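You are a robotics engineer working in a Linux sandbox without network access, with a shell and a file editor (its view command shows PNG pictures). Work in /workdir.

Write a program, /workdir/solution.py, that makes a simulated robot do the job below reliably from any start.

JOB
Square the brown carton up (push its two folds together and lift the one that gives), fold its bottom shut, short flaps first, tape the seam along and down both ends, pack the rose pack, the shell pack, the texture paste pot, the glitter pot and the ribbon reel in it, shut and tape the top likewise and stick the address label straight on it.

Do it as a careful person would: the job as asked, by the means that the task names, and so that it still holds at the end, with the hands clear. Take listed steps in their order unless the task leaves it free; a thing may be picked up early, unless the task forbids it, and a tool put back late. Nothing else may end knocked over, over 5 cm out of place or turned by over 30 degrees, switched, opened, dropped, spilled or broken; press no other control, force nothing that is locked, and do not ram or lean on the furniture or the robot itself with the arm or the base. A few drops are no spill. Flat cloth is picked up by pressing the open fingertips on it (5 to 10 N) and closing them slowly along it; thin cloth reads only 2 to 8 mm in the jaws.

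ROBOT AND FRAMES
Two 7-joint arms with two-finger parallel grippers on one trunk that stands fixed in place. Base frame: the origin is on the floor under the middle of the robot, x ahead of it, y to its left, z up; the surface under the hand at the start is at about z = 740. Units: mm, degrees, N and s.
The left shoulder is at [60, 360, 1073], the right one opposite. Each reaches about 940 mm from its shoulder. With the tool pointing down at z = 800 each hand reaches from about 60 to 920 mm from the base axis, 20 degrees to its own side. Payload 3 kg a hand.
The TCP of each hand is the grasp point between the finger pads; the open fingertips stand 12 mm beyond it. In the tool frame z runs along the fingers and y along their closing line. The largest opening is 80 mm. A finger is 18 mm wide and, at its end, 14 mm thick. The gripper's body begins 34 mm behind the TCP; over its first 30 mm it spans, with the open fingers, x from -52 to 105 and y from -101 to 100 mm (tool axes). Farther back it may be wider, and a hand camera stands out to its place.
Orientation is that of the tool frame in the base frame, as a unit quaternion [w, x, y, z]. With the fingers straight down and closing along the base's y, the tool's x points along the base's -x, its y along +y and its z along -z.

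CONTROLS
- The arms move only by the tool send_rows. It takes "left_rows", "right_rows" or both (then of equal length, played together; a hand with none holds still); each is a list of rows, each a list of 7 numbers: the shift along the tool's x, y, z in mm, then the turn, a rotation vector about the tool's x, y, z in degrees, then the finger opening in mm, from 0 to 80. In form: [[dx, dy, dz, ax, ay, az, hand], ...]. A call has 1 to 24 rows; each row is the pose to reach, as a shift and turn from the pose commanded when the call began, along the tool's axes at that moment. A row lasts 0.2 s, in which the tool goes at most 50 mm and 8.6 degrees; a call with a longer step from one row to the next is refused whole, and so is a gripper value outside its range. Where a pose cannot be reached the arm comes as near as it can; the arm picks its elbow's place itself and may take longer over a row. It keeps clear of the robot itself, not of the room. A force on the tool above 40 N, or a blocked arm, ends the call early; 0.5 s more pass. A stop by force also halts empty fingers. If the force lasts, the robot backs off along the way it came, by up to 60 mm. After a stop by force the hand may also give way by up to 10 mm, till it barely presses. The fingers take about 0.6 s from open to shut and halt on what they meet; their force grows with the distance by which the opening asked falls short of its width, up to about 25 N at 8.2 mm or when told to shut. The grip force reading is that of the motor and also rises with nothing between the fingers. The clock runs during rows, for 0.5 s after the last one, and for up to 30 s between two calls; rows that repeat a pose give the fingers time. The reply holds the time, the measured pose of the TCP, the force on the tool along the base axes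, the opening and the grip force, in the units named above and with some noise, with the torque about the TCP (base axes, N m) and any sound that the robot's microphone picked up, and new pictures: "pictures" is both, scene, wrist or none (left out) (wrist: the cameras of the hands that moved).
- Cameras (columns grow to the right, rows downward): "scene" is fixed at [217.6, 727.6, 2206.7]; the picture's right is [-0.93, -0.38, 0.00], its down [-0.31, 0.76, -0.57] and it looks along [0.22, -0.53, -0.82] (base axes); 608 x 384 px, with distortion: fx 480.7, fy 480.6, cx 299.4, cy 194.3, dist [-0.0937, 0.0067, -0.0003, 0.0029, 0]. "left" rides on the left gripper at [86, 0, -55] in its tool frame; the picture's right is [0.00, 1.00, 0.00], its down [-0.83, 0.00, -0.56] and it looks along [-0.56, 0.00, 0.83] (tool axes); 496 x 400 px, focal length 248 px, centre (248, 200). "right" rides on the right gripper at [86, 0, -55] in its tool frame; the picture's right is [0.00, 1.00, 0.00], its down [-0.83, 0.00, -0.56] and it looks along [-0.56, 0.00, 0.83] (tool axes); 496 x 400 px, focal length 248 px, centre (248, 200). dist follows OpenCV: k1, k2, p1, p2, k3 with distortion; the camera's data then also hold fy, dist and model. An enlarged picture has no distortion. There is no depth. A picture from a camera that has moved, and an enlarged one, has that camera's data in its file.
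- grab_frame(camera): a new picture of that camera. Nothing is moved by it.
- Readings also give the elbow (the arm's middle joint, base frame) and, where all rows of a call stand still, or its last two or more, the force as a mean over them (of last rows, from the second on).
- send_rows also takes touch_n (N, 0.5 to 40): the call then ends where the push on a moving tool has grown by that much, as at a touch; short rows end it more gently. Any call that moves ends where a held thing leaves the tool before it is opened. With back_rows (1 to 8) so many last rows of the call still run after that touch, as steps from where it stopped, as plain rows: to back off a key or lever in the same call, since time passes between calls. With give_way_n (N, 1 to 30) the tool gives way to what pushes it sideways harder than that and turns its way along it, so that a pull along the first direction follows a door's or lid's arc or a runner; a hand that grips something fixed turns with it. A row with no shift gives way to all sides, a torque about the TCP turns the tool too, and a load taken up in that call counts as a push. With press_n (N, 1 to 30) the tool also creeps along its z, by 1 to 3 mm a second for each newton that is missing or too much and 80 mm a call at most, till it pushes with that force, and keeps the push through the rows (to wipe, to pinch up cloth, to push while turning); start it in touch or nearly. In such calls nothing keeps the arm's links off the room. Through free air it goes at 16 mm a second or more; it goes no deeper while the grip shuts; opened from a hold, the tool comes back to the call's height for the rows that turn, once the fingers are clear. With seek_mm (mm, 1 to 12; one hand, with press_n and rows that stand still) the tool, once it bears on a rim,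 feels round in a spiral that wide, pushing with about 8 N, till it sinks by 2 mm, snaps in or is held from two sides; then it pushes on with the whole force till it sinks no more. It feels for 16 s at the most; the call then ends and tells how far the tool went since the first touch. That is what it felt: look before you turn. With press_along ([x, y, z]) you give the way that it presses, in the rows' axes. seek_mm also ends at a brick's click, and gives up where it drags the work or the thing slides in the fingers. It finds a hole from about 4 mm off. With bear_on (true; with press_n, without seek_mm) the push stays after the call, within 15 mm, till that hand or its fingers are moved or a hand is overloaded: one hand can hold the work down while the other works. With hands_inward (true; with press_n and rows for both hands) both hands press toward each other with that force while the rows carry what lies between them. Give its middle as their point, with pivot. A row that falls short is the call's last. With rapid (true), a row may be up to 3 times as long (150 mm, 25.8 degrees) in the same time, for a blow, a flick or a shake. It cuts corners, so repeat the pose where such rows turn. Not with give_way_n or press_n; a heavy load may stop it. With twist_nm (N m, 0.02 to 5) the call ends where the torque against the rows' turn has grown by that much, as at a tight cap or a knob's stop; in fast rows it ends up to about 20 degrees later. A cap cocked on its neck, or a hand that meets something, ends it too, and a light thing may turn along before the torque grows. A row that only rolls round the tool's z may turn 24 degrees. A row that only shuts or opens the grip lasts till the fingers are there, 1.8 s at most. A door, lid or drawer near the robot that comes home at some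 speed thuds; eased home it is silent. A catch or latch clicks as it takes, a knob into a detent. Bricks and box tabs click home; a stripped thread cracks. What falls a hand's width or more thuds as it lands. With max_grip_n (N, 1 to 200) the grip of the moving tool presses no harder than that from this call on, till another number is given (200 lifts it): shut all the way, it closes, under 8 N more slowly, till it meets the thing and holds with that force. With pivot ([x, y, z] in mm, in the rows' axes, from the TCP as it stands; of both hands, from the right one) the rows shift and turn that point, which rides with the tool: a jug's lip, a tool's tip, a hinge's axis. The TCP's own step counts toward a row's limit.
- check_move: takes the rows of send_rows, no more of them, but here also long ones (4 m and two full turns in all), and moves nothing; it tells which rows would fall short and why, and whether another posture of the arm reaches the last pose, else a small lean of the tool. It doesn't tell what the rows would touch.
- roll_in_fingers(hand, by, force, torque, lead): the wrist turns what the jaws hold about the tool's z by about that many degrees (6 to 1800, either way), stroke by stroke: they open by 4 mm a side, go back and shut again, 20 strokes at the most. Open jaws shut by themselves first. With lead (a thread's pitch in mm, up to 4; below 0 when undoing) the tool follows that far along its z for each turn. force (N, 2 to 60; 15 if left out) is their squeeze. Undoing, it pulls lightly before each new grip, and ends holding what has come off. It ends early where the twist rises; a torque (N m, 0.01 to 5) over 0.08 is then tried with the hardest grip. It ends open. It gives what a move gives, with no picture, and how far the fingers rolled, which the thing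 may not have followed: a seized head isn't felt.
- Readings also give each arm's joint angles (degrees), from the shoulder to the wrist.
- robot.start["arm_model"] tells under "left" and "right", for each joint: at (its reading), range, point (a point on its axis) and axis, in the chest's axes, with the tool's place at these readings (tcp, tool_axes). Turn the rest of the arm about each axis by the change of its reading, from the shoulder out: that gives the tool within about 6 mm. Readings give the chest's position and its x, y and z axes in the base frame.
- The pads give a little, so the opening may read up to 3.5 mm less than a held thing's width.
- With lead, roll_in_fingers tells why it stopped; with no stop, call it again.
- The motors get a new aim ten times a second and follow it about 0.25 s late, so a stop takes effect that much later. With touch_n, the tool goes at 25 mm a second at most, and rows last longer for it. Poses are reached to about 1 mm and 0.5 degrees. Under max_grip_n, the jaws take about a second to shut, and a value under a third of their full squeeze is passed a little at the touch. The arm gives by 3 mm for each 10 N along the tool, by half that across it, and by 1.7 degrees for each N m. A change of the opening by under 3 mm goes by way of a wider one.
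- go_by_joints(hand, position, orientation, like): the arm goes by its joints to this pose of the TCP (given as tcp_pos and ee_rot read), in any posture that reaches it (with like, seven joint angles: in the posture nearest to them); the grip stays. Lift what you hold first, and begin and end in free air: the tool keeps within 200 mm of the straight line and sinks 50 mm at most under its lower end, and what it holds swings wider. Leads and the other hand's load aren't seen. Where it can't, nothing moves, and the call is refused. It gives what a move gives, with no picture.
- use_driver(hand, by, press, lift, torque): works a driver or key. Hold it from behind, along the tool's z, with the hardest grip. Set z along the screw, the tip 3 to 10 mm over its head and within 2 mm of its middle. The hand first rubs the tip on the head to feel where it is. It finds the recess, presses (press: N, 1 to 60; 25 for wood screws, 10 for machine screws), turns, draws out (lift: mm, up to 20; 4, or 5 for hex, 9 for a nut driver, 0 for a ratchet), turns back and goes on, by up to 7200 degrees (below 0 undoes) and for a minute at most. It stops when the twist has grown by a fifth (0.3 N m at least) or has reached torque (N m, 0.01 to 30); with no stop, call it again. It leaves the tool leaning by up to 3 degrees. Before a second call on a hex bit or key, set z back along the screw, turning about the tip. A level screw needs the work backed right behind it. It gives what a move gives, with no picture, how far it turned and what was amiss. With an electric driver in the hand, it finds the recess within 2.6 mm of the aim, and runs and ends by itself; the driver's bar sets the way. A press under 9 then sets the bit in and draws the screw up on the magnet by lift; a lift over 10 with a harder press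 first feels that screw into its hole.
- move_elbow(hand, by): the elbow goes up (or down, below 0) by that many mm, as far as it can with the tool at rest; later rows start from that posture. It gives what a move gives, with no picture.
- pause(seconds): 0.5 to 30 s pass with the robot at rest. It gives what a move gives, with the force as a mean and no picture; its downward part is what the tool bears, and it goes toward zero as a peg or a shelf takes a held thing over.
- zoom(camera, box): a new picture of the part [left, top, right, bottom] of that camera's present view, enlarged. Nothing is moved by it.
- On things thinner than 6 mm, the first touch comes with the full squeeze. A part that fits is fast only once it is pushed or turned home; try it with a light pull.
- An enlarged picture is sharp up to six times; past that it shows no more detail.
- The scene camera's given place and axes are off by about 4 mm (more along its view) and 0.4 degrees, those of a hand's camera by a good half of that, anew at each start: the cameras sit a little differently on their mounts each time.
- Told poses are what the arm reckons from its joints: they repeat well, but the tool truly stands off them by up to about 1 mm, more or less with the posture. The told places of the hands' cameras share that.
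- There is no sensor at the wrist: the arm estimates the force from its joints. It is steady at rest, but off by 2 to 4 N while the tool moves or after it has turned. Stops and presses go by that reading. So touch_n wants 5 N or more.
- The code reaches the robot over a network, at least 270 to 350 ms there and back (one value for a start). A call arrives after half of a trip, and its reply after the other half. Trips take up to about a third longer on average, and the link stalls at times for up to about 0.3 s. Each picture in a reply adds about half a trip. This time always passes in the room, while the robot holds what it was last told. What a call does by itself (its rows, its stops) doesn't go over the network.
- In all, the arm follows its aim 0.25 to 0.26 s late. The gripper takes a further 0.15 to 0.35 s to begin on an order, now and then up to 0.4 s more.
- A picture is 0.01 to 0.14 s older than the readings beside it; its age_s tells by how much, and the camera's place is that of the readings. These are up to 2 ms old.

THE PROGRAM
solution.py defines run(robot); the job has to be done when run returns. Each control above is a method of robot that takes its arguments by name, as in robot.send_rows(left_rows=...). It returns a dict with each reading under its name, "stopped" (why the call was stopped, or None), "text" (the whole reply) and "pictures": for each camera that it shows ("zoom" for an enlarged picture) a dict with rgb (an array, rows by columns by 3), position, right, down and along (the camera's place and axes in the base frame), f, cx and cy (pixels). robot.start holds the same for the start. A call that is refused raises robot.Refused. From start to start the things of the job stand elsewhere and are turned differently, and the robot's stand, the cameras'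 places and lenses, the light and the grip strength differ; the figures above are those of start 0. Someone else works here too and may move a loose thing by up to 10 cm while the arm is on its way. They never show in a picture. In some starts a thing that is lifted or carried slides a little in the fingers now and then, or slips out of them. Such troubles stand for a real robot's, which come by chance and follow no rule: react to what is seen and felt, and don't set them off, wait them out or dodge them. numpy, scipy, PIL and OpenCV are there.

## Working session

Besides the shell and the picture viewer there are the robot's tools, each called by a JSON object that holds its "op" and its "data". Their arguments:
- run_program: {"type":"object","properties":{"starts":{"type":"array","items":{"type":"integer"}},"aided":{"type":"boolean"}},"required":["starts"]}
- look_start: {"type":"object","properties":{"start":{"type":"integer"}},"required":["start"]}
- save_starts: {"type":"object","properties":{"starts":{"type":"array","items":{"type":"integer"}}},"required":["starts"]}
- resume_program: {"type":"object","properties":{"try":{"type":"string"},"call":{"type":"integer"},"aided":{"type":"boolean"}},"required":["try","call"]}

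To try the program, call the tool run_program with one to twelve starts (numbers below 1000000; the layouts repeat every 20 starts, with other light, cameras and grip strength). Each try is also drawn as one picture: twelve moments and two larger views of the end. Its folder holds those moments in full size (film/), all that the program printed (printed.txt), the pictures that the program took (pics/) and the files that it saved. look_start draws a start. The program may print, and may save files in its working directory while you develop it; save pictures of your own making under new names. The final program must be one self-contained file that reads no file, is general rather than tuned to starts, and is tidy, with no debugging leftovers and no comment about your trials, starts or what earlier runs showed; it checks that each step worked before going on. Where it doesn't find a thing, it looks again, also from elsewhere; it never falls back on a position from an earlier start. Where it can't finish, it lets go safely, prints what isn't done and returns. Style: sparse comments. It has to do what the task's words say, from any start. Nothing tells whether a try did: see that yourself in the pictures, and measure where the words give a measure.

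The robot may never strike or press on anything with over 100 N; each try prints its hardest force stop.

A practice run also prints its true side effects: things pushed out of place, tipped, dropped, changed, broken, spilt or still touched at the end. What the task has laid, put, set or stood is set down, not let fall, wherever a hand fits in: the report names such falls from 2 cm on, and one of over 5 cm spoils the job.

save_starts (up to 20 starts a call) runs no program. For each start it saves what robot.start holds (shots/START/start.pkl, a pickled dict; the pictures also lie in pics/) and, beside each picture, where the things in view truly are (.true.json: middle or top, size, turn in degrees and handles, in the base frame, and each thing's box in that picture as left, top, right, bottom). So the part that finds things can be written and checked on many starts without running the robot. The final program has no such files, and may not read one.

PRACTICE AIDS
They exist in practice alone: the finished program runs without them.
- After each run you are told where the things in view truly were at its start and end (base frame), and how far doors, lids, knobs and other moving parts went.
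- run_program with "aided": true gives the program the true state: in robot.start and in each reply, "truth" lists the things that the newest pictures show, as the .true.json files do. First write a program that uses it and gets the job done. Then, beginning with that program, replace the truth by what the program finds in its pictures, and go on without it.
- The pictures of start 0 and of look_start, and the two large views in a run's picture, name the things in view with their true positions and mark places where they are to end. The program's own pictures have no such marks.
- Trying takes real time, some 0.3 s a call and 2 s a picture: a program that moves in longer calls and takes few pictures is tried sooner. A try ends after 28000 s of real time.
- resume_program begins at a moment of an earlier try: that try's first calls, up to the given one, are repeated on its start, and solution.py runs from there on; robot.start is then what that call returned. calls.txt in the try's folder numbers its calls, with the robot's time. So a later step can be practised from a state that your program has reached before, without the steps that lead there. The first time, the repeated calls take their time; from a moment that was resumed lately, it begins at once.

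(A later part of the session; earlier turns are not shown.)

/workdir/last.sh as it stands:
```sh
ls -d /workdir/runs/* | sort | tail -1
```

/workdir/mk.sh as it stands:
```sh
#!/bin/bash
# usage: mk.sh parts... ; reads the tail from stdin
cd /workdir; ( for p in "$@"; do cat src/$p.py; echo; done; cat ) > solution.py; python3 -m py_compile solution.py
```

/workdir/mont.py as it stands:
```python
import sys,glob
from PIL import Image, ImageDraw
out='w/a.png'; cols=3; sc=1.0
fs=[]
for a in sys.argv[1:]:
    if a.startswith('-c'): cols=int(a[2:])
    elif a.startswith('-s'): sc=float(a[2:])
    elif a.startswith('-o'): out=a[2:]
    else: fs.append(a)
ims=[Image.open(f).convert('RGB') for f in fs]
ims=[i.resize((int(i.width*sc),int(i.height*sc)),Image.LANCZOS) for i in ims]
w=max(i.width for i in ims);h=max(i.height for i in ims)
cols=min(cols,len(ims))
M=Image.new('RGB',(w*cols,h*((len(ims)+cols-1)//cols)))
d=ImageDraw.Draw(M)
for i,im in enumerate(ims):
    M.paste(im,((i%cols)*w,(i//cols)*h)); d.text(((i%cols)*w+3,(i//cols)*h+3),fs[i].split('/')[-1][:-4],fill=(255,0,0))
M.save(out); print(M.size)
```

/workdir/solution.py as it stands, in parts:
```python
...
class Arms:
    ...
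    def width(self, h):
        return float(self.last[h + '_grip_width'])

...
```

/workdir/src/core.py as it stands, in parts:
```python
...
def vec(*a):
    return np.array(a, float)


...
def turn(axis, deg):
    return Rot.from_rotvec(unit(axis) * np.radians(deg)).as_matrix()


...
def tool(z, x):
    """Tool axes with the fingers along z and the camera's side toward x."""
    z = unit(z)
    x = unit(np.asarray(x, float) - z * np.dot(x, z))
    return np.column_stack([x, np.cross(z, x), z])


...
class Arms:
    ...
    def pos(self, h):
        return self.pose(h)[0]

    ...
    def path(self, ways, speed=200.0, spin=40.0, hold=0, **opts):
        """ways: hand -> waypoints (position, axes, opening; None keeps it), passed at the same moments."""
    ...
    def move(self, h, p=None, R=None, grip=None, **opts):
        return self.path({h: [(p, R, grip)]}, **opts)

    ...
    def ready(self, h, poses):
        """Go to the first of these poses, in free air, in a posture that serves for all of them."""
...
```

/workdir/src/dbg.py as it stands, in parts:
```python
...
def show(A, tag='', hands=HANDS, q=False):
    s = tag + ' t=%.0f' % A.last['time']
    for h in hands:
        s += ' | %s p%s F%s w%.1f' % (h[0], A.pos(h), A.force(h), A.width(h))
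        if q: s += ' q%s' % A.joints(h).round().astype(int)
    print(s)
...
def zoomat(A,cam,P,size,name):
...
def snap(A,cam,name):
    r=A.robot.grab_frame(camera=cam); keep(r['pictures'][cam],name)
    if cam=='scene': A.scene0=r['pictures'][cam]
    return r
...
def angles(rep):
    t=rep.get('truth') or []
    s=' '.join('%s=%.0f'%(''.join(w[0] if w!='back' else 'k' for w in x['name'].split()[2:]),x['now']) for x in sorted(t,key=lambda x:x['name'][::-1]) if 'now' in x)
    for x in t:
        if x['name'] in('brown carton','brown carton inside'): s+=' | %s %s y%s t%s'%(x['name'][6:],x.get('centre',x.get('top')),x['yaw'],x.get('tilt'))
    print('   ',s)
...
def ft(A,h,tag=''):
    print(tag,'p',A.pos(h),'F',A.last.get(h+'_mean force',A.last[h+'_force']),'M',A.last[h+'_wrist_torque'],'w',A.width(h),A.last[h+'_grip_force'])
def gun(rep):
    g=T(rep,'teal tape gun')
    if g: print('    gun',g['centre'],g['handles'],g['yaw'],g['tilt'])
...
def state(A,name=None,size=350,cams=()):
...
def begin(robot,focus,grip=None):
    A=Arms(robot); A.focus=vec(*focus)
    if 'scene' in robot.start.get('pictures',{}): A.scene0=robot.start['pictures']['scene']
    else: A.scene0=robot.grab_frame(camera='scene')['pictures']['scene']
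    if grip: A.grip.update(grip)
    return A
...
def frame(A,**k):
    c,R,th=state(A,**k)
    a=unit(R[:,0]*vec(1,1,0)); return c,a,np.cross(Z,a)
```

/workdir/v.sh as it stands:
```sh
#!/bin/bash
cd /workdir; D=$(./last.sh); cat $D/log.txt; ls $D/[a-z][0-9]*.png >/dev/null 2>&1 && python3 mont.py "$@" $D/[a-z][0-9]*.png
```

```bash
cd /workdir && ./v.sh -c3 -s0.7; tail -1 $(./last.sh)/calls.txt
```

```text
    carton [506.2 -291.5 861.2] az 9.8 bottom dir [0. 0. 100.] th 87 lb=55 rb=55
 t=177 | l p[480.7 100.3 1099.7] F[0.9 -0.4 0.4] w50.1 q[0 -12 29 126 6 65 26] | r p[532.6 -437.8 975.9] F[-1.7 -2. 1.9] w0.0 q[-17 10 -6 123 38 79 -142]
 t=181 | l p[500.1 -256.5 1032.5] F[0.5 0.2 -1.2] w50.1 q[34 48 37 59 -27 80 -15] | r p[532.2 -438.3 975.8] F[-0.4 -2. 1.5] w0.0 q[-17 10 -6 123 38 79 -142]
 p [500.8 -256.9 914.9] F [-0.5, -0.1, 5.5] M [0.13, 0.08, 0.19] w 80.1 0.1
    carton [512.7 -290.4 861.1] az 8.9 bottom dir [0. -0. 100.] th 87 lb=100 rb=97
10 p [525.8 -367.8 975.9] F [1.1, -5.65, 1.19] M [0.17, -0.06, -0.39] w 0.0 22.3
    carton [512.5 -289.8 861.8] az 8.8 bottom dir [-0. 1. 100.] th 87 lb=100 rb=98 fb=9
30 p [522.7 -348.3 970.7] F [1.28, -8.13, 4.43] M [0.13, -0.09, -0.27] w 0.0 22.3
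    carton [512.5 -289.2 862. ] az 8.8 bottom dir [-0. 1. 100.] th 87 lb=101 rb=98 fb=27
50 p [520.2 -332.1 959. ] F [0.02, -9.67, 4.29] M [0.26, -0.02, -0.26] w 0.0 22.2
    carton [512.3 -287.6 861.4] az 8.9 bottom dir [-0. 0. 100.] th 87 lb=101 rb=98 fb=45 kt=3
70 p [519. -322.4 946.3] F [0.64, -6.32, 6.68] M [0.12, 0.04, -0.13] w 0.0 21.5
    carton [512.3 -287.5 861.2] az 8.8 bottom dir [0. -0. 100.] th 87 lb=101 rb=98 fb=66 kt=3
85 p [518.5 -318.7 935.2] F [-0.03, -6.93, 6.45] M [0.09, 0.11, -0.03] w 0.0 21.6
    carton [512.3 -287.5 861.2] az 8.8 bottom dir [0. -0. 100.] th 87 lb=101 rb=98 fb=81 kt=3
    carton [512.3 -287.5 861.2] az 8.8 bottom dir [0. -0. 100.] th 87 lb=101 rb=98 fb=82 kt=3
    carton [512.5 -288.6 861.2] az 8.8 bottom dir [0. -0. 100.] th 87 lb=101 rb=98 fb=43 kt=2
    carton [512.5 -289.1 861.2] az 8.9 bottom dir [0. -0. 100.] th 87 lb=88 rb=83 fb=41
pre p [501.5 -217. 995.1] F [-0.37, 1.5, 5.65] M [0.0, -0.03, 0.18] w 0.0 22.2
8 p [502.8 -226.1 994.8] F [0.48, 2.33, 7.14] M [0.02, 0.04, 0.02] w 0.0 22.3
    carton [513. -292.5 861.2] az 8.7 bottom dir [0. -0. 100.] th 88 kb=4 lb=88 rb=83 fb=39
16 p [504.4 -235.3 994.1] F [-0.72, 2.74, 8.62] M [0.11, 0.08, 0.14] w 0.0 22.1
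    carton [513.8 -295.3 861.2] az 8.5 bottom dir [0. -0. 100.] th 88 kb=9 lb=88 rb=83 fb=37 kt=-3
26 p [505.7 -245.9 992.5] F [-1.18, 3.44, 11.65] M [0.05, 0.13, 0.15] w 0.0 22.7
    carton [514.8 -298.3 861.1] az 8.4 bottom dir [0. -0. 100.] th 89 kb=15 lb=87 rb=83 fb=36 kt=-5
36 p [507.1 -257. 987.2] F [-0.12, 0.92, 11.82] M [0.2, 0.09, 0.03] w 0.0 22.3
    carton [515.1 -294.5 861.1] az 8.2 bottom dir [0. -0. 100.] th 90 kb=28 lb=85 rb=84 fb=33 kt=-2
50 p [508.9 -269.5 974.6] F [0.07, -0.49, 8.55] M [0.15, 0.04, 0.13] w 0.0 22.1
    carton [515. -289.4 861.1] az 8.1 bottom dir [0. -0. 100.] th 90 kb=46 lb=86 rb=86 fb=33 kt=2
70 p [510.9 -280.2 951.1] F [-0.73, -1.69, 5.1] M [0.03, 0.04, 0.14] w 0.0 22.1
    carton [514. -284.9 861.2] az 8.1 bottom dir [0. -0. 100.] th 90 kb=68 lb=88 rb=88 fb=33 kt=6
90 p [512.2 -283.4 926.9] F [-0.21, -0.88, 2.91] M [0.1, -0.21, 0.09] w 0.0 22.4
    carton [515. -282.6 861.2] az 8.2 bottom dir [0. 0. 100.] th 90 kb=89 lb=90 rb=90 fb=33 kt=6
    carton [514.5 -284. 861.2] az 8.5 bottom dir [-0. 0. 100.] th 90 kb=43 lb=86 rb=86 fb=33
(1275, 268)
135 223.5 s zoom
```

View /workdir/w/a.png

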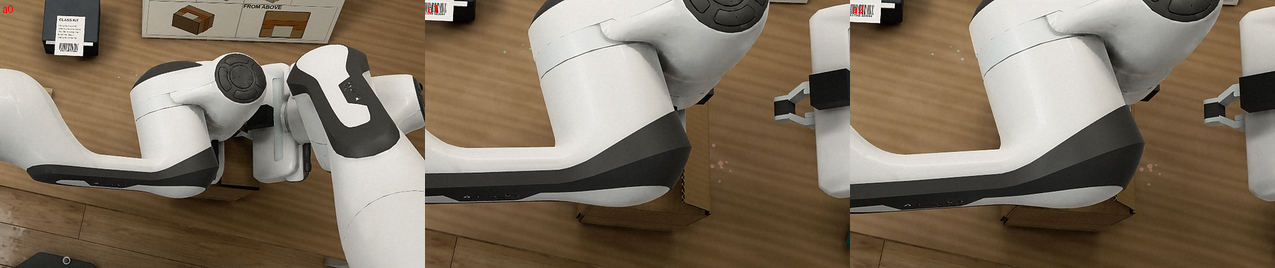

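```bash
cd /workdir && cat >> src/dbg.py <<'E'
def gunpose(c,a,s,z,g,side=0):
    b=np.cross(Z,a); g=np.radians(g)
    u=-Z*np.cos(g)-a*np.sin(g); v=a*np.cos(g)-Z*np.sin(g)
    return c+a*s+Z*z+b*side-179.5*u+32.5*v,tool(b,-u),0
E
./mk.sh core kin dbg <<'E'
def run(robot):
    A=begin(robot,(507,-298,880),{'left':0,'right':0})
    c,a,b=frame(A)
    u=turn(Z,-9)@X; g=vec(502,-633,769)+56*u; R=tool(-Z,-u)
    A.move('right',A.pos('right')+vec(0,-80,60),grip=60)
    A.ready('right',[(g+Z*150,R),(g,R)])
    A.move('right',g,R,speed=120); A.move('right',grip=0); A.move('right',g+Z*250,speed=120); ft(A,'right','gun')
    t=np.radians(25)
    RL=tool(-Z*np.cos(t)+a*np.sin(t),-a)
    P=lambda z,w:(c-a*75+Z*(50.7+1.75+z)-RL@vec(9,0,12),RL,w)
    A.ready('left',[P(110,80),P(0,30)]); show(A,q=1)
    A.path({'left':[P(70,80)]},hold=3); A.path({'left':[P(25,80)]},speed=60); ft(A,'left'); state(A)
    A.path({'left':[P(25,30)]},hold=2); ft(A,'left'); state(A)
    A.path({'left':[P(-5,30)]},speed=40,hold=2); ft(A,'left'); c,a,b=frame(A,name='a0')
    G=lambda *k:gunpose(c,a,*k)
    A.ready('right',[G(140,90,15,-200),G(140,0,15),G(0,64,0),G(-115,0,-55)]); show(A,q=1)
    A.path({'right':[G(140,90,15),G(135,2,15)]},speed=120); show(A,q=1); gun(snap(A,'scene','a1')); snap(A,'right','a2'); snap(A,'left','a3')
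E
```

```text
(no output)
```

{"op": "resume_program", "data": {"try": "019_start5", "call": 135, "aided": true}}

```text
start 5: the program ran to its end; ended at 258 s after 20 calls; force stops 0; side effects: ck carton back bottom is still touched; ck carton front bottom is still touched; picture: runs/020_start5/film.png
truly, at the start (base frame, mm): rose pack middle [539.0, 110.0, 761.0], turned 93.0 degrees; brown carton inside top [452.0, -285.0, 813.0], turned -84.0 degrees; shell pack middle [532.0, 230.0, 759.0], turned 93.0 degrees; texture paste pot middle [450.0, 86.0, 766.0], turned 93.0 degrees; glitter pot middle [446.0, 166.0, 765.0], turned 93.0 degrees; ribbon reel middle [441.0, 246.0, 759.0], turned 93.0 degrees; address label middle [682.0, 38.0, 815.0], turned -81.0 degrees; brown carton back top flap middle [596.0, -412.0, 751.0], turned to 0.0 degrees (shut 90.0, open 0.0); brown carton back wall middle [510.0, -420.0, 751.0], turned to 178.0 degrees (shut 90.0, open 0.0); label feeder middle [720.0, 44.0, 777.0], turned -81.0 degrees; brown carton back bottom flap middle [424.0, -428.0, 751.0], turned to 0.0 degrees (shut 90.0, open 0.0); brown carton front top flap middle [583.0, -272.0, 742.0], turned to 0.0 degrees (shut 90.0, open 0.0); brown carton left top flap middle [576.0, -243.0, 748.0], turned to 0.0 degrees (shut 90.0, open 0.0); brown carton left wall middle [494.0, -251.0, 748.0], turned to 2.0 degrees (shut 90.0, open 0.0); teal tape gun middle [597.0, -630.0, 769.0], turned -9.0 degrees; brown carton front bottom flap middle [411.0, -289.0, 742.0], turned to 0.0 degrees (shut 90.0, open 0.0)
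truly, at the end (base frame, mm): brown carton middle [524.0, -355.0, 861.0], turned 8.0 degrees; rose pack middle [539.0, 110.0, 761.0], turned 93.0 degrees; brown carton inside top [514.0, -284.0, 906.0], turned 8.0 degrees; shell pack middle [532.0, 230.0, 759.0], turned 93.0 degrees; texture paste pot middle [450.0, 86.0, 766.0], turned 93.0 degrees; glitter pot middle [446.0, 166.0, 765.0], turned 93.0 degrees; ribbon reel middle [441.0, 246.0, 759.0], turned 93.0 degrees; address label middle [682.0, 38.0, 815.0], turned -81.0 degrees; brown carton left bottom flap middle [449.0, -293.0, 908.0], turned to 89.7 degrees (shut 90.0, open 0.0); brown carton left wall middle [413.0, -298.0, 861.0], turned to 89.9 degrees (shut 90.0, open 0.0); brown carton front bottom flap middle [519.0, -320.0, 912.0], turned to 90.0 degrees (shut 90.0, open 0.0); brown carton back bottom flap middle [509.0, -248.0, 912.0], turned to 90.0 degrees (shut 90.0, open 0.0); brown carton back wall middle [504.0, -213.0, 861.0], turned to 90.1 degrees (shut 90.0, open 0.0); brown carton right bottom flap middle [580.0, -275.0, 908.0], turned to 89.7 degrees (shut 90.0, open 0.0); brown carton left top flap middle [413.0, -298.0, 779.0], turned to 0.0 degrees (shut 90.0, open 0.0); brown carton back top flap middle [504.0, -213.0, 775.0], turned to 1.2 degrees (shut 90.0, open 0.0)
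truly, parts that move: brown carton back top flap turns from 90 (shut) to 0 (open) degrees: 0 at the start, -5 to 5.8 on the way, 1.2 at the end; brown carton back wall turns from 90 (shut) to 0 (open) degrees: 178 at the start, 90.1 to 178 on the way, 90.1 at the end; brown carton back bottom flap turns from 90 (shut) to 0 (open) degrees: 0 at the start, -1.5 to 90 on the way, 90 at the end; brown carton front top flap turns from 90 (shut) to 0 (open) degrees: 0 at the start, 0 to 1.5 on the way, 1.3 at the end; brown carton left top flap turns from 90 (shut) to 0 (open) degrees: 0 at the start, 0 to 0 on the way, 0 at the end; brown carton left wall turns from 90 (shut) to 0 (open) degrees: 2 at the start, 2 to 89.9 on the way, 89.9 at the end; brown carton front bottom flap turns from 90 (shut) to 0 (open) degrees: 0 at the start, -1.5 to 90 on the way, 90 at the end; brown carton left bottom flap turns from 90 (shut) to 0 (open) degrees: 54.9 at the start, 54.9 to 101.1 on the way, 89.7 at the end
```

```bash
cd /workdir && ./v.sh -c2 -s0.9; tail -1 $(./last.sh)/calls.txt
```

```text
    carton [514.5 -284. 861.2] az 8.5 bottom dir [-0. 0. 100.] th 90 kb=43 lb=86 rb=86 fb=33
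   note: stopped in row 9 (right hand): the held thing left the tool; the commanded pose is now the measured one
gun p [556.2 -640.3 941.2] F [-0.2, 1.5, 3.0] M [-0.46, -0.04, -0.12] w 0.0 21.7
 t=240 | l p[444.9 -294.5 1037.6] F[0.8 0.7 1. ] w0.0 q[54 38 16 73 -36 67 88] | r p[556.5 -640.2 939.5] F[0.4 1.9 2.2] w0.0 q[-12 14 -18 122 6 45 -25]
 p [443.5 -294.7 954.3] F [-1.0, 0.4, 4.7] M [-0.23, -0.18, 0.64] w 80.1 0.0
    carton [514. -284.8 861.2] az 7.9 bottom dir [0. 0. 100.] th 90 kb=52 lb=87 rb=87 fb=51
 p [443.2 -294.9 953.5] F [0.34, -0.22, 4.01] M [-0.19, -0.18, 0.59] w 30.3 1.4
    carton [513.9 -284. 861.2] az 7.9 bottom dir [0. 0. 100.] th 90 kb=66 lb=88 rb=88 fb=66
 p [443.6 -295.6 928.4] F [-0.18, -1.36, 10.86] M [-0.19, -0.27, 0.62] w 28.8 0.0
    carton [514. -284. 861.2] az 7.9 bottom dir [-0. 0. 100.] th 90 kb=90 lb=90 rb=90 fb=90
   jump right [-26. 63. 1. 39. 81. 123. 90.] 6 -7
 t=253 | l p[443.6 -295.5 928.4] F[-0.2 -1.4 12.2] w28.8 q[53 44 15 78 -41 58 94] | r p[757.4 -451.9 1116. ] F[-0.2 3.7 4.8] w0.0 q[-29 63 8 40 75 120 90]
 t=256 | l p[443.6 -295.5 928.4] F[-0.3 0.2 11.8] w29.1 q[53 44 15 77 -41 58 94] | r p[724.7 -254.5 1029.7] F[-0.1 5.2 6.3] w0.0 q[-13 44 5 83 77 102 67]
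(1094, 720)
155 257.6 s grab_frame
```

View /workdir/w/a.png

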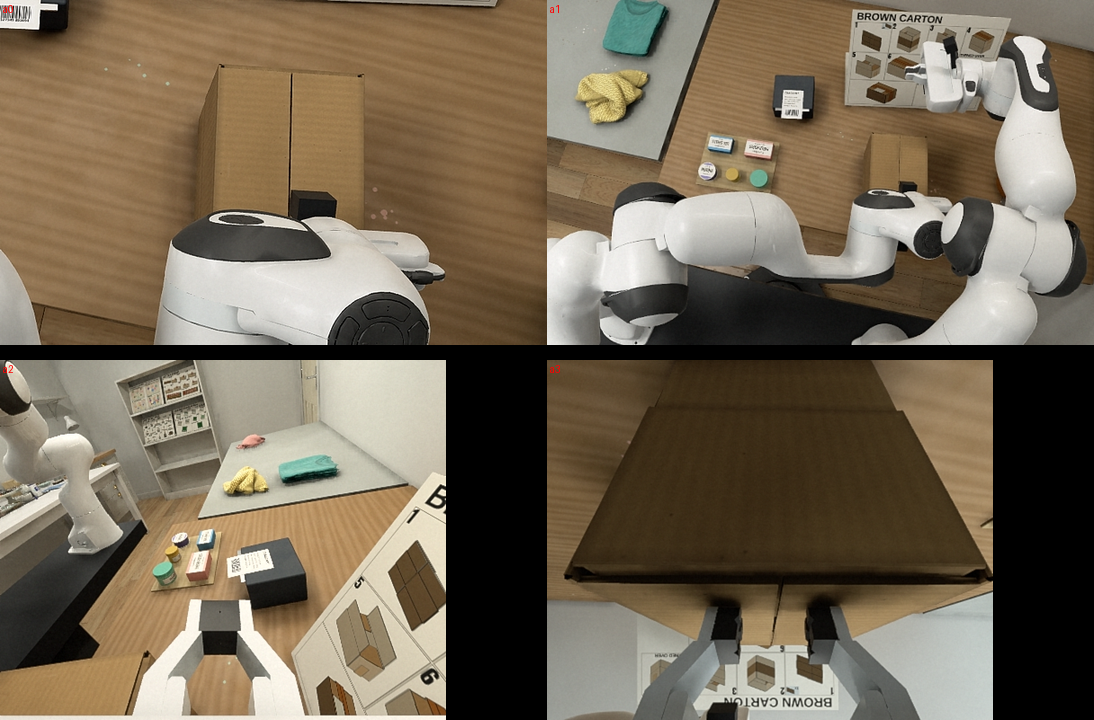

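```bash
cd /workdir && grep -l "gun(" runs/0*/solution.py; for r in 011 012; do sed -n '/^def run/,$p' runs/${r}_start5/solution.py | head -14; head -12 runs/${r}_start5/log.txt; done; sed -n 135,143p runs/020_start5/calls.txt
```

```text
runs/012_start5/solution.py
runs/013_start5/solution.py
runs/014_start5/solution.py
runs/015_start5/solution.py
runs/016_start5/solution.py
runs/017_start5/solution.py
runs/018_start5/solution.py
runs/019_start5/solution.py
runs/020_start5/solution.py
def run(robot):
    A=Arms(robot); snap(A,'scene','s')
    c=vec(499,-317,740); e1=turn(Z,-84)@X; up=np.cross(Z,e1)
    top=c+e1*9+Z*146.5
    def RL(t): a=np.radians(t); return tool(-Z*np.cos(a)+e1*np.sin(a),-e1)
    def RR(t): a=np.radians(t); return tool(-Z*np.cos(a)-e1*np.sin(a),e1)
    hinge=top-up*50.5-Z*3.5+e1*70
    A.jump('right',hinge-up*55+Z*100,RR(10),like=[-10,20,0,130,0,30,-100])
    A.jump('left',top-e1*70+Z*100,RL(15),like=[25,40,20,100,0,30,-30])
    A.move('left',top-e1*70+up*30+Z*22,RL(15),0)
    A.move('left',top-e1*70+up*30+Z*8,speed=15,hold=2); show(A,q=1)
    def P(phi,r=40,off=0):
        a=np.radians(phi); d=-up*np.cos(a)-Z*np.sin(a); n=Z*np.cos(a)-up*np.sin(a)
        tilt=np.clip((phi-30)*0.5,0,45)
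 t=107 | l p[522.2 -254.1 900.7] F[0.1 -1.5 10. ] w0.0 q[41 45 14 83 -2 40 -33] | r p[402. -406.4 983.3] F[-0.4 -0.3 0.2] w80.1 q[-12 -27 1 160 13 51 -116]
 t=108 | r p[403.7 -408.1 928.3] F[-1.3 -0.7 2.3] w0.0 q[-11 -19 0 162 15 40 -118]
20 [-3.81, -0.34, 8.69] [0.27, -0.31, 9.88] [-9. -11.1 -0.9 163.1 17.7 31.8 -121.3]
    kw=95 lw=85 rw=85 kbf=16 lbf=0 rbf=-0 fbf=0 ktf=0 ltf=0 rtf=-0 ftf=0 | carton [499.0, -317.0, 742.0] y-84.0 t0
free [-0.86, 0.98, -0.16] [0.21, -0.47, 9.7]
    kw=95 lw=85 rw=85 kbf=4 lbf=0 rbf=-0 fbf=0 ktf=0 ltf=0 rtf=-0 ftf=0 | carton [499.0, -317.0, 742.0] y-84.0 t0
50 [-5.08, -1.07, 11.13] [0.64, -0.93, 9.09] [-1. -7.1 -4.7 165.7 40.9 17.3 -141.4]
    kw=95 lw=85 rw=85 kbf=45 lbf=0 rbf=-1 fbf=0 ktf=0 ltf=0 rtf=-0 ftf=0 | carton [500.0, -317.0, 742.0] y-84.0 t0
free [-1.43, -0.19, 0.57] [-0.75, -0.36, 10.55]
    kw=95 lw=85 rw=85 kbf=22 lbf=0 rbf=-1 fbf=0 ktf=0 ltf=0 rtf=-0 ftf=0 | carton [500.0, -317.0, 742.0] y-84.0 t0
90 [-6.9, -7.0, 9.1] [1.1, 4.29, 9.36] [65.1 -56.1 -109. 158.7 -113.6 22.5 -43. ]
    kw=94 lw=86 rw=86 kbf=73 lbf=0 rbf=-4 fbf=0 ktf=0 ltf=0 rtf=-0 ftf=0 | carton [504.0, -316.0, 742.0] y-82.0 t0
def run(robot):
    A=Arms(robot); snap(A,'scene','s')
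    c=vec(499,-317,740); e1=turn(Z,-84)@X; up=np.cross(Z,e1)
    top=c+e1*9+Z*146.5
    def RL(t): a=np.radians(t); return tool(-Z*np.cos(a)+e1*np.sin(a),-e1)
    u=turn(Z,-9)@X; g=vec(502,-633,769)+u*56
    R=tool(-Z,-u)
    A.jump('right',g+Z*120,R,like=[-20,20,0,130,0,30,-10])
    A.jump('left',top+Z*100,RL(15),like=[25,40,20,100,0,30,-30])
    A.move('left',top+Z*22,RL(15),70)
    A.move('left',top+Z*6,speed=15,hold=2); show(A,q=1)
    A.move('right',g,R,50,speed=100,hold=2);ft(A,'right','empty')
    A.move('right',grip=0,hold=3);ft(A,'right','shut')
    A.move('right',g+Z*50,speed=60,hold=3);ft(A,'right','lifted')
 t=108 | l p[500.8 -326.9 900.7] F[-0.6 -0.6 10.7] w69.9 q[53 54 4 64 5 48 -31] | r p[557.8 -641.1 889.1] F[-0.8 1.8 1.9] w80.1 q[-26 19 -3 123 2 38 -22]
empty p [556.4 -642.4 769.6] F [-0.55, 2.85, 1.8] M [-0.68, -0.02, -0.12] w 50.1 0.1
shut p [556.2 -642.2 769.1] F [-0.38, 2.81, 2.17] M [-0.64, -0.06, -0.04] w 21.9 29.2
lifted p [556.1 -642.3 819.2] F [-0.6, 2.07, -0.57] M [-0.63, 0.21, -0.19] w 21.9 29.1
    gun [597.0, -631.0, 819.0] [[502.0, -634.0, 819.0]] -9.0 0
ready p [512.5 -635.7 815.2] F [-1.78, -0.37, -3.61] M [-0.06, -0.55, 0.03] w 21.9 28.9
 t=123 | l p[500.8 -327. 900.7] F[-1. 0.1 11.2] w69.9 q[53 54 4 64 5 48 -31] | r p[512.5 -635.7 815.2] F[-1.8 -0.4 -3.6] w21.9 q[-56 25 23 130 -21 28 -142]
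    gun [476.0, -614.0, 815.0] [[544.0, -679.0, 815.0]] 126.0 0
3 p [510.3 -613.5 815.5] F [-0.89, -1.12, -4.7] M [0.08, -0.41, -0.02] w 21.9 29.4
-2 p [509.9 -609.1 815.4] F [-0.71, -2.68, -3.88] M [-0.01, -0.48, 0.15] w 21.9 28.7
-7 p [509. -605. 815.1] F [0.06, -6.22, -3.73] M [0.19, -0.4, 0.41] w 21.9 29.1
-12 p [508.7 -600.3 815.7] F [-0.18, -7.15, -4.24] M [0.05, -0.43, 0.61] w 21.9 28.8
135 223.5 s zoom
136 224.0 s grab_frame
137 224.5 s grab_frame
138 226.3 s send_rows
139 230.1 s send_rows
140 232.4 s send_rows
141 233.8 s send_rows
142 236.4 s send_rows
143 239.7 s send_rows
```

View /workdir/runs/020_start5/film.png

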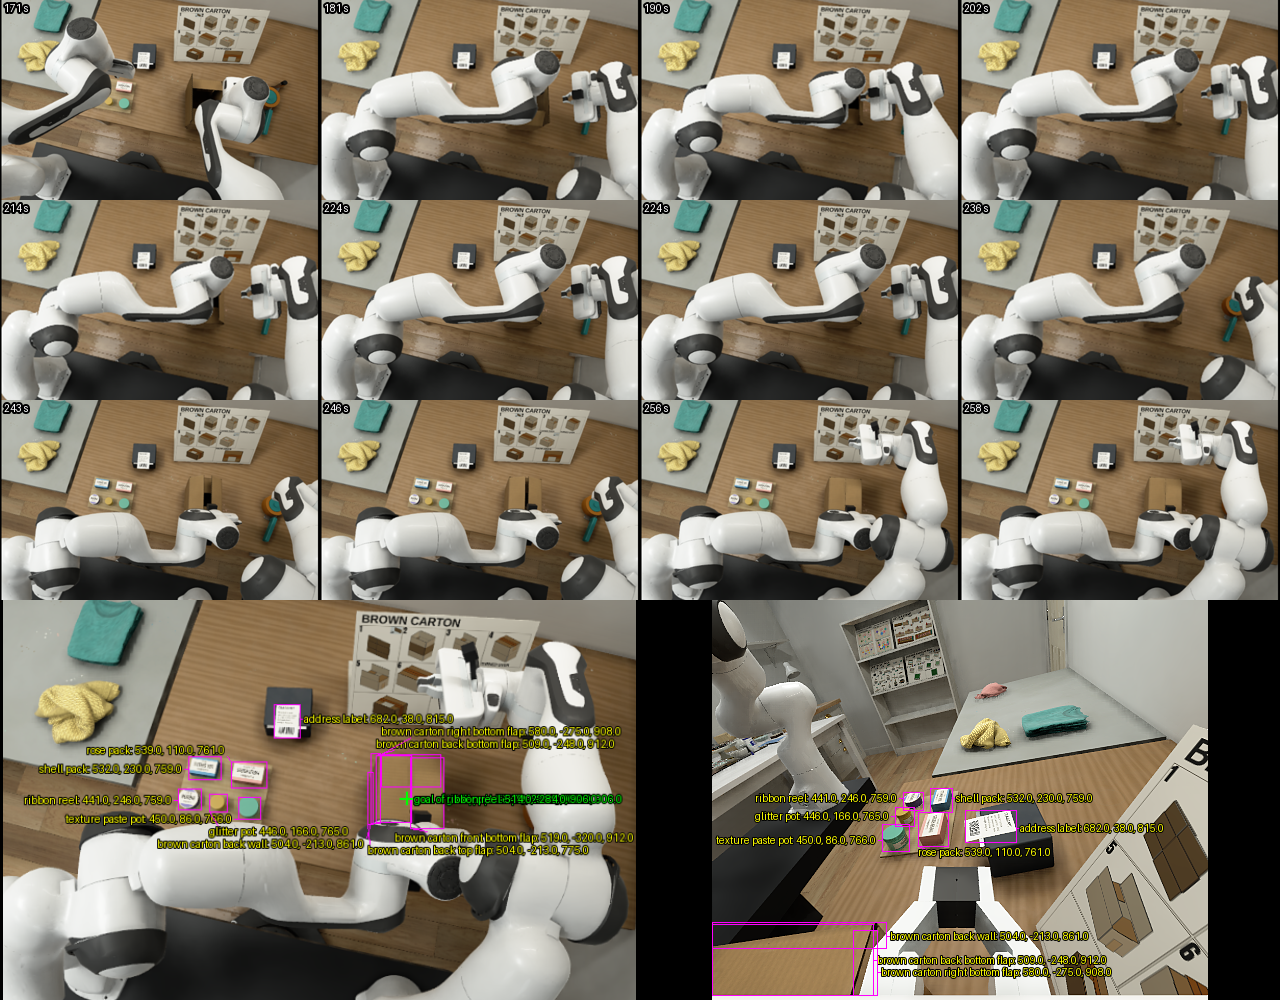

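```bash
cd /workdir && cp solution.py w/t020.py && ./mk.sh core kin dbg <<'E'
def run(robot):
    A=begin(robot,(507,-298,880),{'left':0,'right':0})
    ft(A,'right','shut')
    for k in range(8):
        A.move('right',A.aim['right'][0]+Z*24,speed=120); ft(A,'right',k); gun(snap(A,'right','a%d'%k))
E
```

```text
(no output)
```

{"op": "resume_program", "data": {"try": "020_start5", "call": 141, "aided": true}}

```text
start 5: the program ran to its end; ended at 249 s after 17 calls; force stops 0; side effects: ck gun is still touched; picture: runs/021_start5/film.png
truly, at the start (base frame, mm): rose pack middle [539.0, 110.0, 761.0], turned 93.0 degrees; brown carton inside top [452.0, -285.0, 813.0], turned -84.0 degrees; shell pack middle [532.0, 230.0, 759.0], turned 93.0 degrees; texture paste pot middle [450.0, 86.0, 766.0], turned 93.0 degrees; glitter pot middle [446.0, 166.0, 765.0], turned 93.0 degrees; ribbon reel middle [441.0, 246.0, 759.0], turned 93.0 degrees; address label middle [682.0, 38.0, 815.0], turned -81.0 degrees; brown carton back top flap middle [596.0, -412.0, 751.0], turned to 0.0 degrees (shut 90.0, open 0.0); brown carton back wall middle [510.0, -420.0, 751.0], turned to 178.0 degrees (shut 90.0, open 0.0); label feeder middle [720.0, 44.0, 777.0], turned -81.0 degrees; brown carton back bottom flap middle [424.0, -428.0, 751.0], turned to 0.0 degrees (shut 90.0, open 0.0); brown carton front top flap middle [583.0, -272.0, 742.0], turned to 0.0 degrees (shut 90.0, open 0.0); brown carton left top flap middle [576.0, -243.0, 748.0], turned to 0.0 degrees (shut 90.0, open 0.0); brown carton left wall middle [494.0, -251.0, 748.0], turned to 2.0 degrees (shut 90.0, open 0.0); teal tape gun middle [597.0, -630.0, 769.0], turned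 -9.0 degrees; brown carton front bottom flap middle [411.0, -289.0, 742.0], turned to 0.0 degrees (shut 90.0, open 0.0)
truly, at the end (base frame, mm): brown carton middle [525.0, -355.0, 861.0], turned 8.0 degrees; rose pack middle [539.0, 110.0, 761.0], turned 93.0 degrees; address label middle [682.0, 38.0, 815.0], turned -81.0 degrees; teal tape gun middle [598.0, -630.0, 960.0], turned -9.0 degrees; brown carton back bottom flap middle [508.0, -237.0, 938.0], turned to 43.4 degrees (shut 90.0, open 0.0); brown carton front bottom flap middle [522.0, -336.0, 942.0], turned to 33.2 degrees (shut 90.0, open 0.0); brown carton left bottom flap middle [449.0, -294.0, 911.0], turned to 85.9 degrees (shut 90.0, open 0.0); brown carton right bottom flap middle [580.0, -274.0, 911.0], turned to 86.2 degrees (shut 90.0, open 0.0); brown carton back wall middle [504.0, -213.0, 861.0], turned to 90.3 degrees (shut 90.0, open 0.0); brown carton left wall middle [414.0, -299.0, 861.0], turned to 89.7 degrees (shut 90.0, open 0.0); brown carton right wall middle [615.0, -269.0, 861.0], turned to 89.7 degrees (shut 90.0, open 0.0); brown carton back top flap middle [504.0, -214.0, 775.0], turned to 1.4 degrees (shut 90.0, open 0.0); brown carton left top flap middle [414.0, -299.0, 779.0], turned to 0.0 degrees (shut 90.0, open 0.0); brown carton front top flap middle [525.0, -355.0, 775.0], turned to 0.6 degrees (shut 90.0, open 0.0); carton leaflet middle [875.0, -301.0, 873.0], turned -80.0 degrees
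truly, parts that move: brown carton back top flap turns from 90 (shut) to 0 (open) degrees: 0 at the start, 0 to 1.4 on the way, 1.4 at the end; brown carton back wall turns from 90 (shut) to 0 (open) degrees: 178 at the start, 90.3 to 178 on the way, 90.3 at the end; brown carton back bottom flap turns from 90 (shut) to 0 (open) degrees: 0 at the start, 0 to 43.4 on the way, 43.4 at the end; brown carton front top flap turns from 90 (shut) to 0 (open) degrees: 0 at the start, 0 to 0.6 on the way, 0.6 at the end; brown carton left top flap turns from 90 (shut) to 0 (open) degrees: 0 at the start, 0 to 0 on the way, 0 at the end; brown carton left wall turns from 90 (shut) to 0 (open) degrees: 2 at the start, 2 to 89.7 on the way, 89.7 at the end; brown carton front bottom flap turns from 90 (shut) to 0 (open) degrees: 0 at the start, 0 to 33.2 on the way, 33.2 at the end; brown carton left bottom flap turns from 90 (shut) to 0 (open) degrees: 85.9 at the start, 85.9 to 85.9 on the way, 85.9 at the end
```

```bash
cd /workdir && ./v.sh -c4 -s0.55; tail -1 $(./last.sh)/calls.txt
```

```text
shut p [556. -640.6 768.7] F [0.3, 2.5, 2.64] M [-0.47, 0.42, -0.02] w 21.9 29.7
0 p [555.6 -640.8 792. ] F [0.0, 1.9, -0.6] M [-0.46, 0.22, -0.26] w 21.9 28.8
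    gun [597.0, -629.0, 792.0] [[502.0, -632.0, 793.0]] -9.0 0
1 p [555.6 -640.7 815.5] F [0.1, 2.1, -0.8] M [-0.52, 0.31, -0.08] w 21.9 29.3
    gun [597.0, -629.0, 816.0] [[502.0, -632.0, 816.0]] -9.0 0
2 p [556.5 -640.5 839.7] F [0.3, 0.6, -3.5] M [-0.5, 0.44, -0.18] w 21.9 29.3
    gun [598.0, -629.0, 841.0] [[503.0, -632.0, 840.0]] -9.0 0
3 p [556.7 -641. 863.3] F [-2.7, 1.5, -0.7] M [-0.58, -0.06, -0.08] w 21.9 29.0
    gun [598.0, -629.0, 864.0] [[503.0, -632.0, 864.0]] -9.0 0
4 p [556.4 -640.8 887.7] F [-0.4, 1.4, -0.9] M [-0.38, 0.18, -0.07] w 21.9 29.1
    gun [598.0, -629.0, 888.0] [[503.0, -632.0, 888.0]] -9.0 0
5 p [557.1 -640.9 911.6] F [-0.8, 2.5, 0.6] M [-0.62, 0.12, -0.16] w 21.9 29.2
    gun [598.0, -629.0, 912.0] [[503.0, -632.0, 912.0]] -9.0 0
6 p [556.4 -640.9 935.5] F [1.0, 3.4, -1.5] M [-0.66, 0.29, -0.2] w 21.9 28.9
    gun [598.0, -630.0, 936.0] [[503.0, -632.0, 936.0]] -9.0 0
7 p [556.6 -640.8 959.8] F [-1.1, 1.7, -1.0] M [-0.6, 0.15, -0.12] w 21.9 28.8
    gun [598.0, -630.0, 960.0] [[503.0, -632.0, 960.0]] -9.0 0
(1088, 440)
158 249.0 s grab_frame
```

View /workdir/w/a.png

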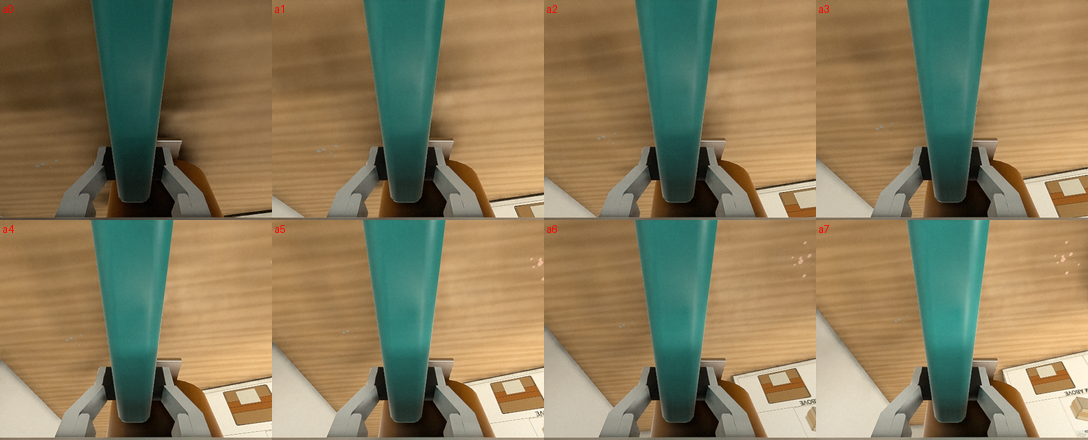

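```bash
cd /workdir && python3 - <<'E'
s=open('w/t020.py').read()
s=s.replace("""    A.move('right',g,R,speed=120); A.move('right',grip=0); A.move('right',g+Z*250,speed=120); ft(A,'right','gun')
""","""    for k in range(3):
        A.move('right',g,R,60,speed=120); A.move('right',grip=0,hold=2); A.move('right',g+Z*250,speed=120); ft(A,'right','gun')
        if A.width('right')>15: break
        A.move('right',grip=60); gun(snap(A,'right','s'))
""")
open('solution.py','w').write(s)
E
```

```text
(no output)
```

{"op": "resume_program", "data": {"try": "019_start5", "call": 135, "aided": true}}

```text
start 5: the program ran to its end; ended at 260 s after 20 calls; force stops 0; side effects: ck carton back bottom is still touched; ck carton front bottom is still touched; ck gun is still touched; picture: runs/022_start5/film.png
truly, at the start (base frame, mm): rose pack middle [539.0, 110.0, 761.0], turned 93.0 degrees; brown carton inside top [452.0, -285.0, 813.0], turned -84.0 degrees; shell pack middle [532.0, 230.0, 759.0], turned 93.0 degrees; texture paste pot middle [450.0, 86.0, 766.0], turned 93.0 degrees; glitter pot middle [446.0, 166.0, 765.0], turned 93.0 degrees; ribbon reel middle [441.0, 246.0, 759.0], turned 93.0 degrees; address label middle [682.0, 38.0, 815.0], turned -81.0 degrees; brown carton back top flap middle [596.0, -412.0, 751.0], turned to 0.0 degrees (shut 90.0, open 0.0); brown carton back wall middle [510.0, -420.0, 751.0], turned to 178.0 degrees (shut 90.0, open 0.0); label feeder middle [720.0, 44.0, 777.0], turned -81.0 degrees; brown carton back bottom flap middle [424.0, -428.0, 751.0], turned to 0.0 degrees (shut 90.0, open 0.0); brown carton front top flap middle [583.0, -272.0, 742.0], turned to 0.0 degrees (shut 90.0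, open 0.0); brown carton left top flap middle [576.0, -243.0, 748.0], turned to 0.0 degrees (shut 90.0, open 0.0); brown carton left wall middle [494.0, -251.0, 748.0], turned to 2.0 degrees (shut 90.0, open 0.0); teal tape gun middle [597.0, -630.0, 769.0], turned -9.0 degrees; brown carton front bottom flap middle [411.0, -289.0, 742.0], turned to 0.0 degrees (shut 90.0, open 0.0)
truly, at the end (base frame, mm): brown carton middle [524.0, -355.0, 861.0], turned 8.0 degrees; rose pack middle [539.0, 110.0, 761.0], turned 93.0 degrees; brown carton inside top [514.0, -283.0, 906.0], turned 8.0 degrees; shell pack middle [532.0, 230.0, 759.0], turned 93.0 degrees; texture paste pot middle [450.0, 86.0, 766.0], turned 93.0 degrees; glitter pot middle [446.0, 166.0, 765.0], turned 93.0 degrees; ribbon reel middle [441.0, 246.0, 759.0], turned 93.0 degrees; address label middle [682.0, 38.0, 815.0], turned -81.0 degrees; brown carton left bottom flap middle [449.0, -292.0, 908.0], turned to 89.7 degrees (shut 90.0, open 0.0); teal tape gun middle [732.0, -255.0, 986.0], turned -172.0 degrees; brown carton left wall middle [414.0, -297.0, 861.0], turned to 89.8 degrees (shut 90.0, open 0.0); brown carton front bottom flap middle [519.0, -319.0, 912.0], turned to 90.0 degrees (shut 90.0, open 0.0); brown carton back bottom flap middle [510.0, -248.0, 912.0], turned to 90.0 degrees (shut 90.0, open 0.0); brown carton back wall middle [505.0, -212.0, 861.0], turned to 90.2 degrees (shut 90.0, open 0.0); brown carton right bottom flap middle [580.0, -274.0, 908.0], turned to 89.7 degrees (shut 90.0, open 0.0); brown carton left top flap middle [414.0, -297.0, 779.0], turned to 0.0 degrees (shut 90.0, open 0.0)
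truly, parts that move: brown carton back top flap turns from 90 (shut) to 0 (open) degrees: 0 at the start, 0 to 1.4 on the way, 0.8 at the end; brown carton back wall turns from 90 (shut) to 0 (open) degrees: 178 at the start, 90.1 to 178 on the way, 90.2 at the end; brown carton back bottom flap turns from 90 (shut) to 0 (open) degrees: 0 at the start, 0 to 90 on the way, 90 at the end; brown carton front top flap turns from 90 (shut) to 0 (open) degrees: 0 at the start, 0 to 1.4 on the way, 1.4 at the end; brown carton left top flap turns from 90 (shut) to 0 (open) degrees: 0 at the start, 0 to 0 on the way, 0 at the end; brown carton left wall turns from 90 (shut) to 0 (open) degrees: 2 at the start, 2 to 89.9 on the way, 89.8 at the end; brown carton front bottom flap turns from 90 (shut) to 0 (open) degrees: 0 at the start, 0 to 90 on the way, 90 at the end; brown carton left bottom flap turns from 90 (shut) to 0 (open) degrees: 85.9 at the start, 85.9 to 89.7 on the way, 89.7 at the end
```

```bash
cd /workdir && ./v.sh -c2 -s0.8; tail -1 $(./last.sh)/calls.txt
```

```text
    carton [514.5 -284. 861.2] az 8.5 bottom dir [0. 0. 100.] th 90 kb=43 lb=86 rb=86 fb=33
gun p [557.5 -641. 1017.6] F [0.1, 1.6, -1.8] M [-0.49, 0.32, -0.06] w 21.9 28.8
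 t=240 | l p[442.7 -294.5 1038.4] F[1.2 -0.2 0.6] w0.0 q[52 38 19 73 -39 68 89] | r p[556.9 -641.3 1017.8] F[0. 1.7 -1.6] w21.9 q[-11 8 -19 118 3 56 -22]
 p [442.8 -294.8 954.9] F [1.1, -0.9, 4.0] M [-0.21, -0.15, 0.56] w 80.1 0.1
    carton [514. -284.5 861.2] az 8.1 bottom dir [0. 0. 100.] th 90 kb=51 lb=87 rb=87 fb=51
 p [442.9 -294.7 953.9] F [-0.21, -0.7, 3.32] M [-0.23, -0.32, 0.47] w 30.6 1.6
    carton [514.5 -283.3 861.2] az 7.7 bottom dir [0. 0. 100.] th 90 kb=66 lb=88 rb=88 fb=65
 p [443.1 -295.1 928.8] F [1.05, -0.03, 10.73] M [-0.16, -0.03, 0.49] w 29.1 0.1
    carton [514.5 -283.5 861.2] az 7.6 bottom dir [-0. 0. 100.] th 90 kb=90 lb=90 rb=90 fb=90
   jump right [-26. 63. 0. 40. 81. 122. 90.] 6 -7
 t=254 | l p[443. -295. 928.4] F[0.9 -0.6 10. ] w29.4 q[53 44 16 78 -42 58 94] | r p[756.5 -453. 1115.7] F[0.1 4.9 -0.5] w21.9 q[-28 63 6 40 77 121 90]
 t=257 | l p[443. -295. 928.4] F[0.8 -1.9 8.8] w29.4 q[53 44 16 78 -42 58 94] | r p[726.1 -255.3 1028.1] F[-0.3 4.7 1.3] w21.9 q[-12 43 3 84 78 102 68]
    gun [732.0, -255.0, 986.0] [[740.0, -254.0, 1081.0]] -171.0 90
(972, 640)
155 259.3 s grab_frame
```

View /workdir/w/a.png

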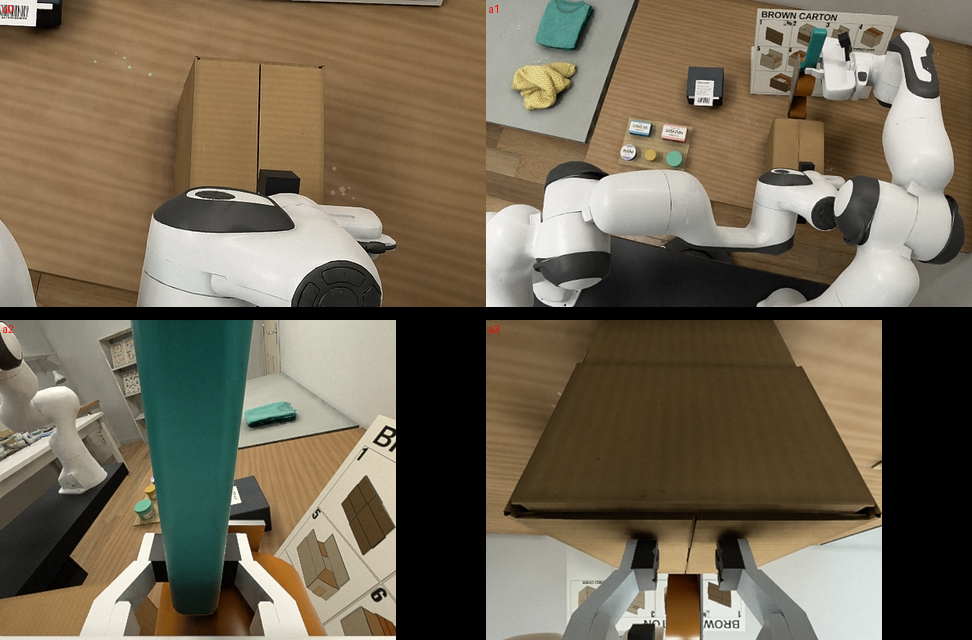

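```bash
cd /workdir && ./mk.sh core kin dbg <<'E'
def run(robot):
    A=begin(robot,(507,-298,880),{'left':30,'right':0})
    c,a,b=frame(A); h='right'
    G=lambda *k:gunpose(c,a,*k)
    def go(tag,*ws,pic=None):
        A.path({h:[G(*w) for w in ws]},speed=30,hold=2); ft(A,h,tag)
        if pic: r=zoomat(A,'scene',c+a*90+Z*50,260,pic); gun(r); angles(r)
    go('free',(120,2,15)); go('touch',(115,2,15)); go('press',(110,2,15),pic='a0')
    go('up',(110,30,15)); go('up',(110,52,15),pic='a1')
    go('corner',*[(103.5+r*np.cos(t),52.4+r*np.sin(t),15) for t,r in ((.5,7),(1,8),(1.57,9))])
    go('top',(80,61.4,15),pic='a2'); go('top',(40,61.4,5),pic='a3'); go('top',(20,61.4,0),pic='a4')
    zoomat(A,'left',c+a*60+Z*55,150,'a5'); ft(A,'left')
E
```

```text
(no output)
```

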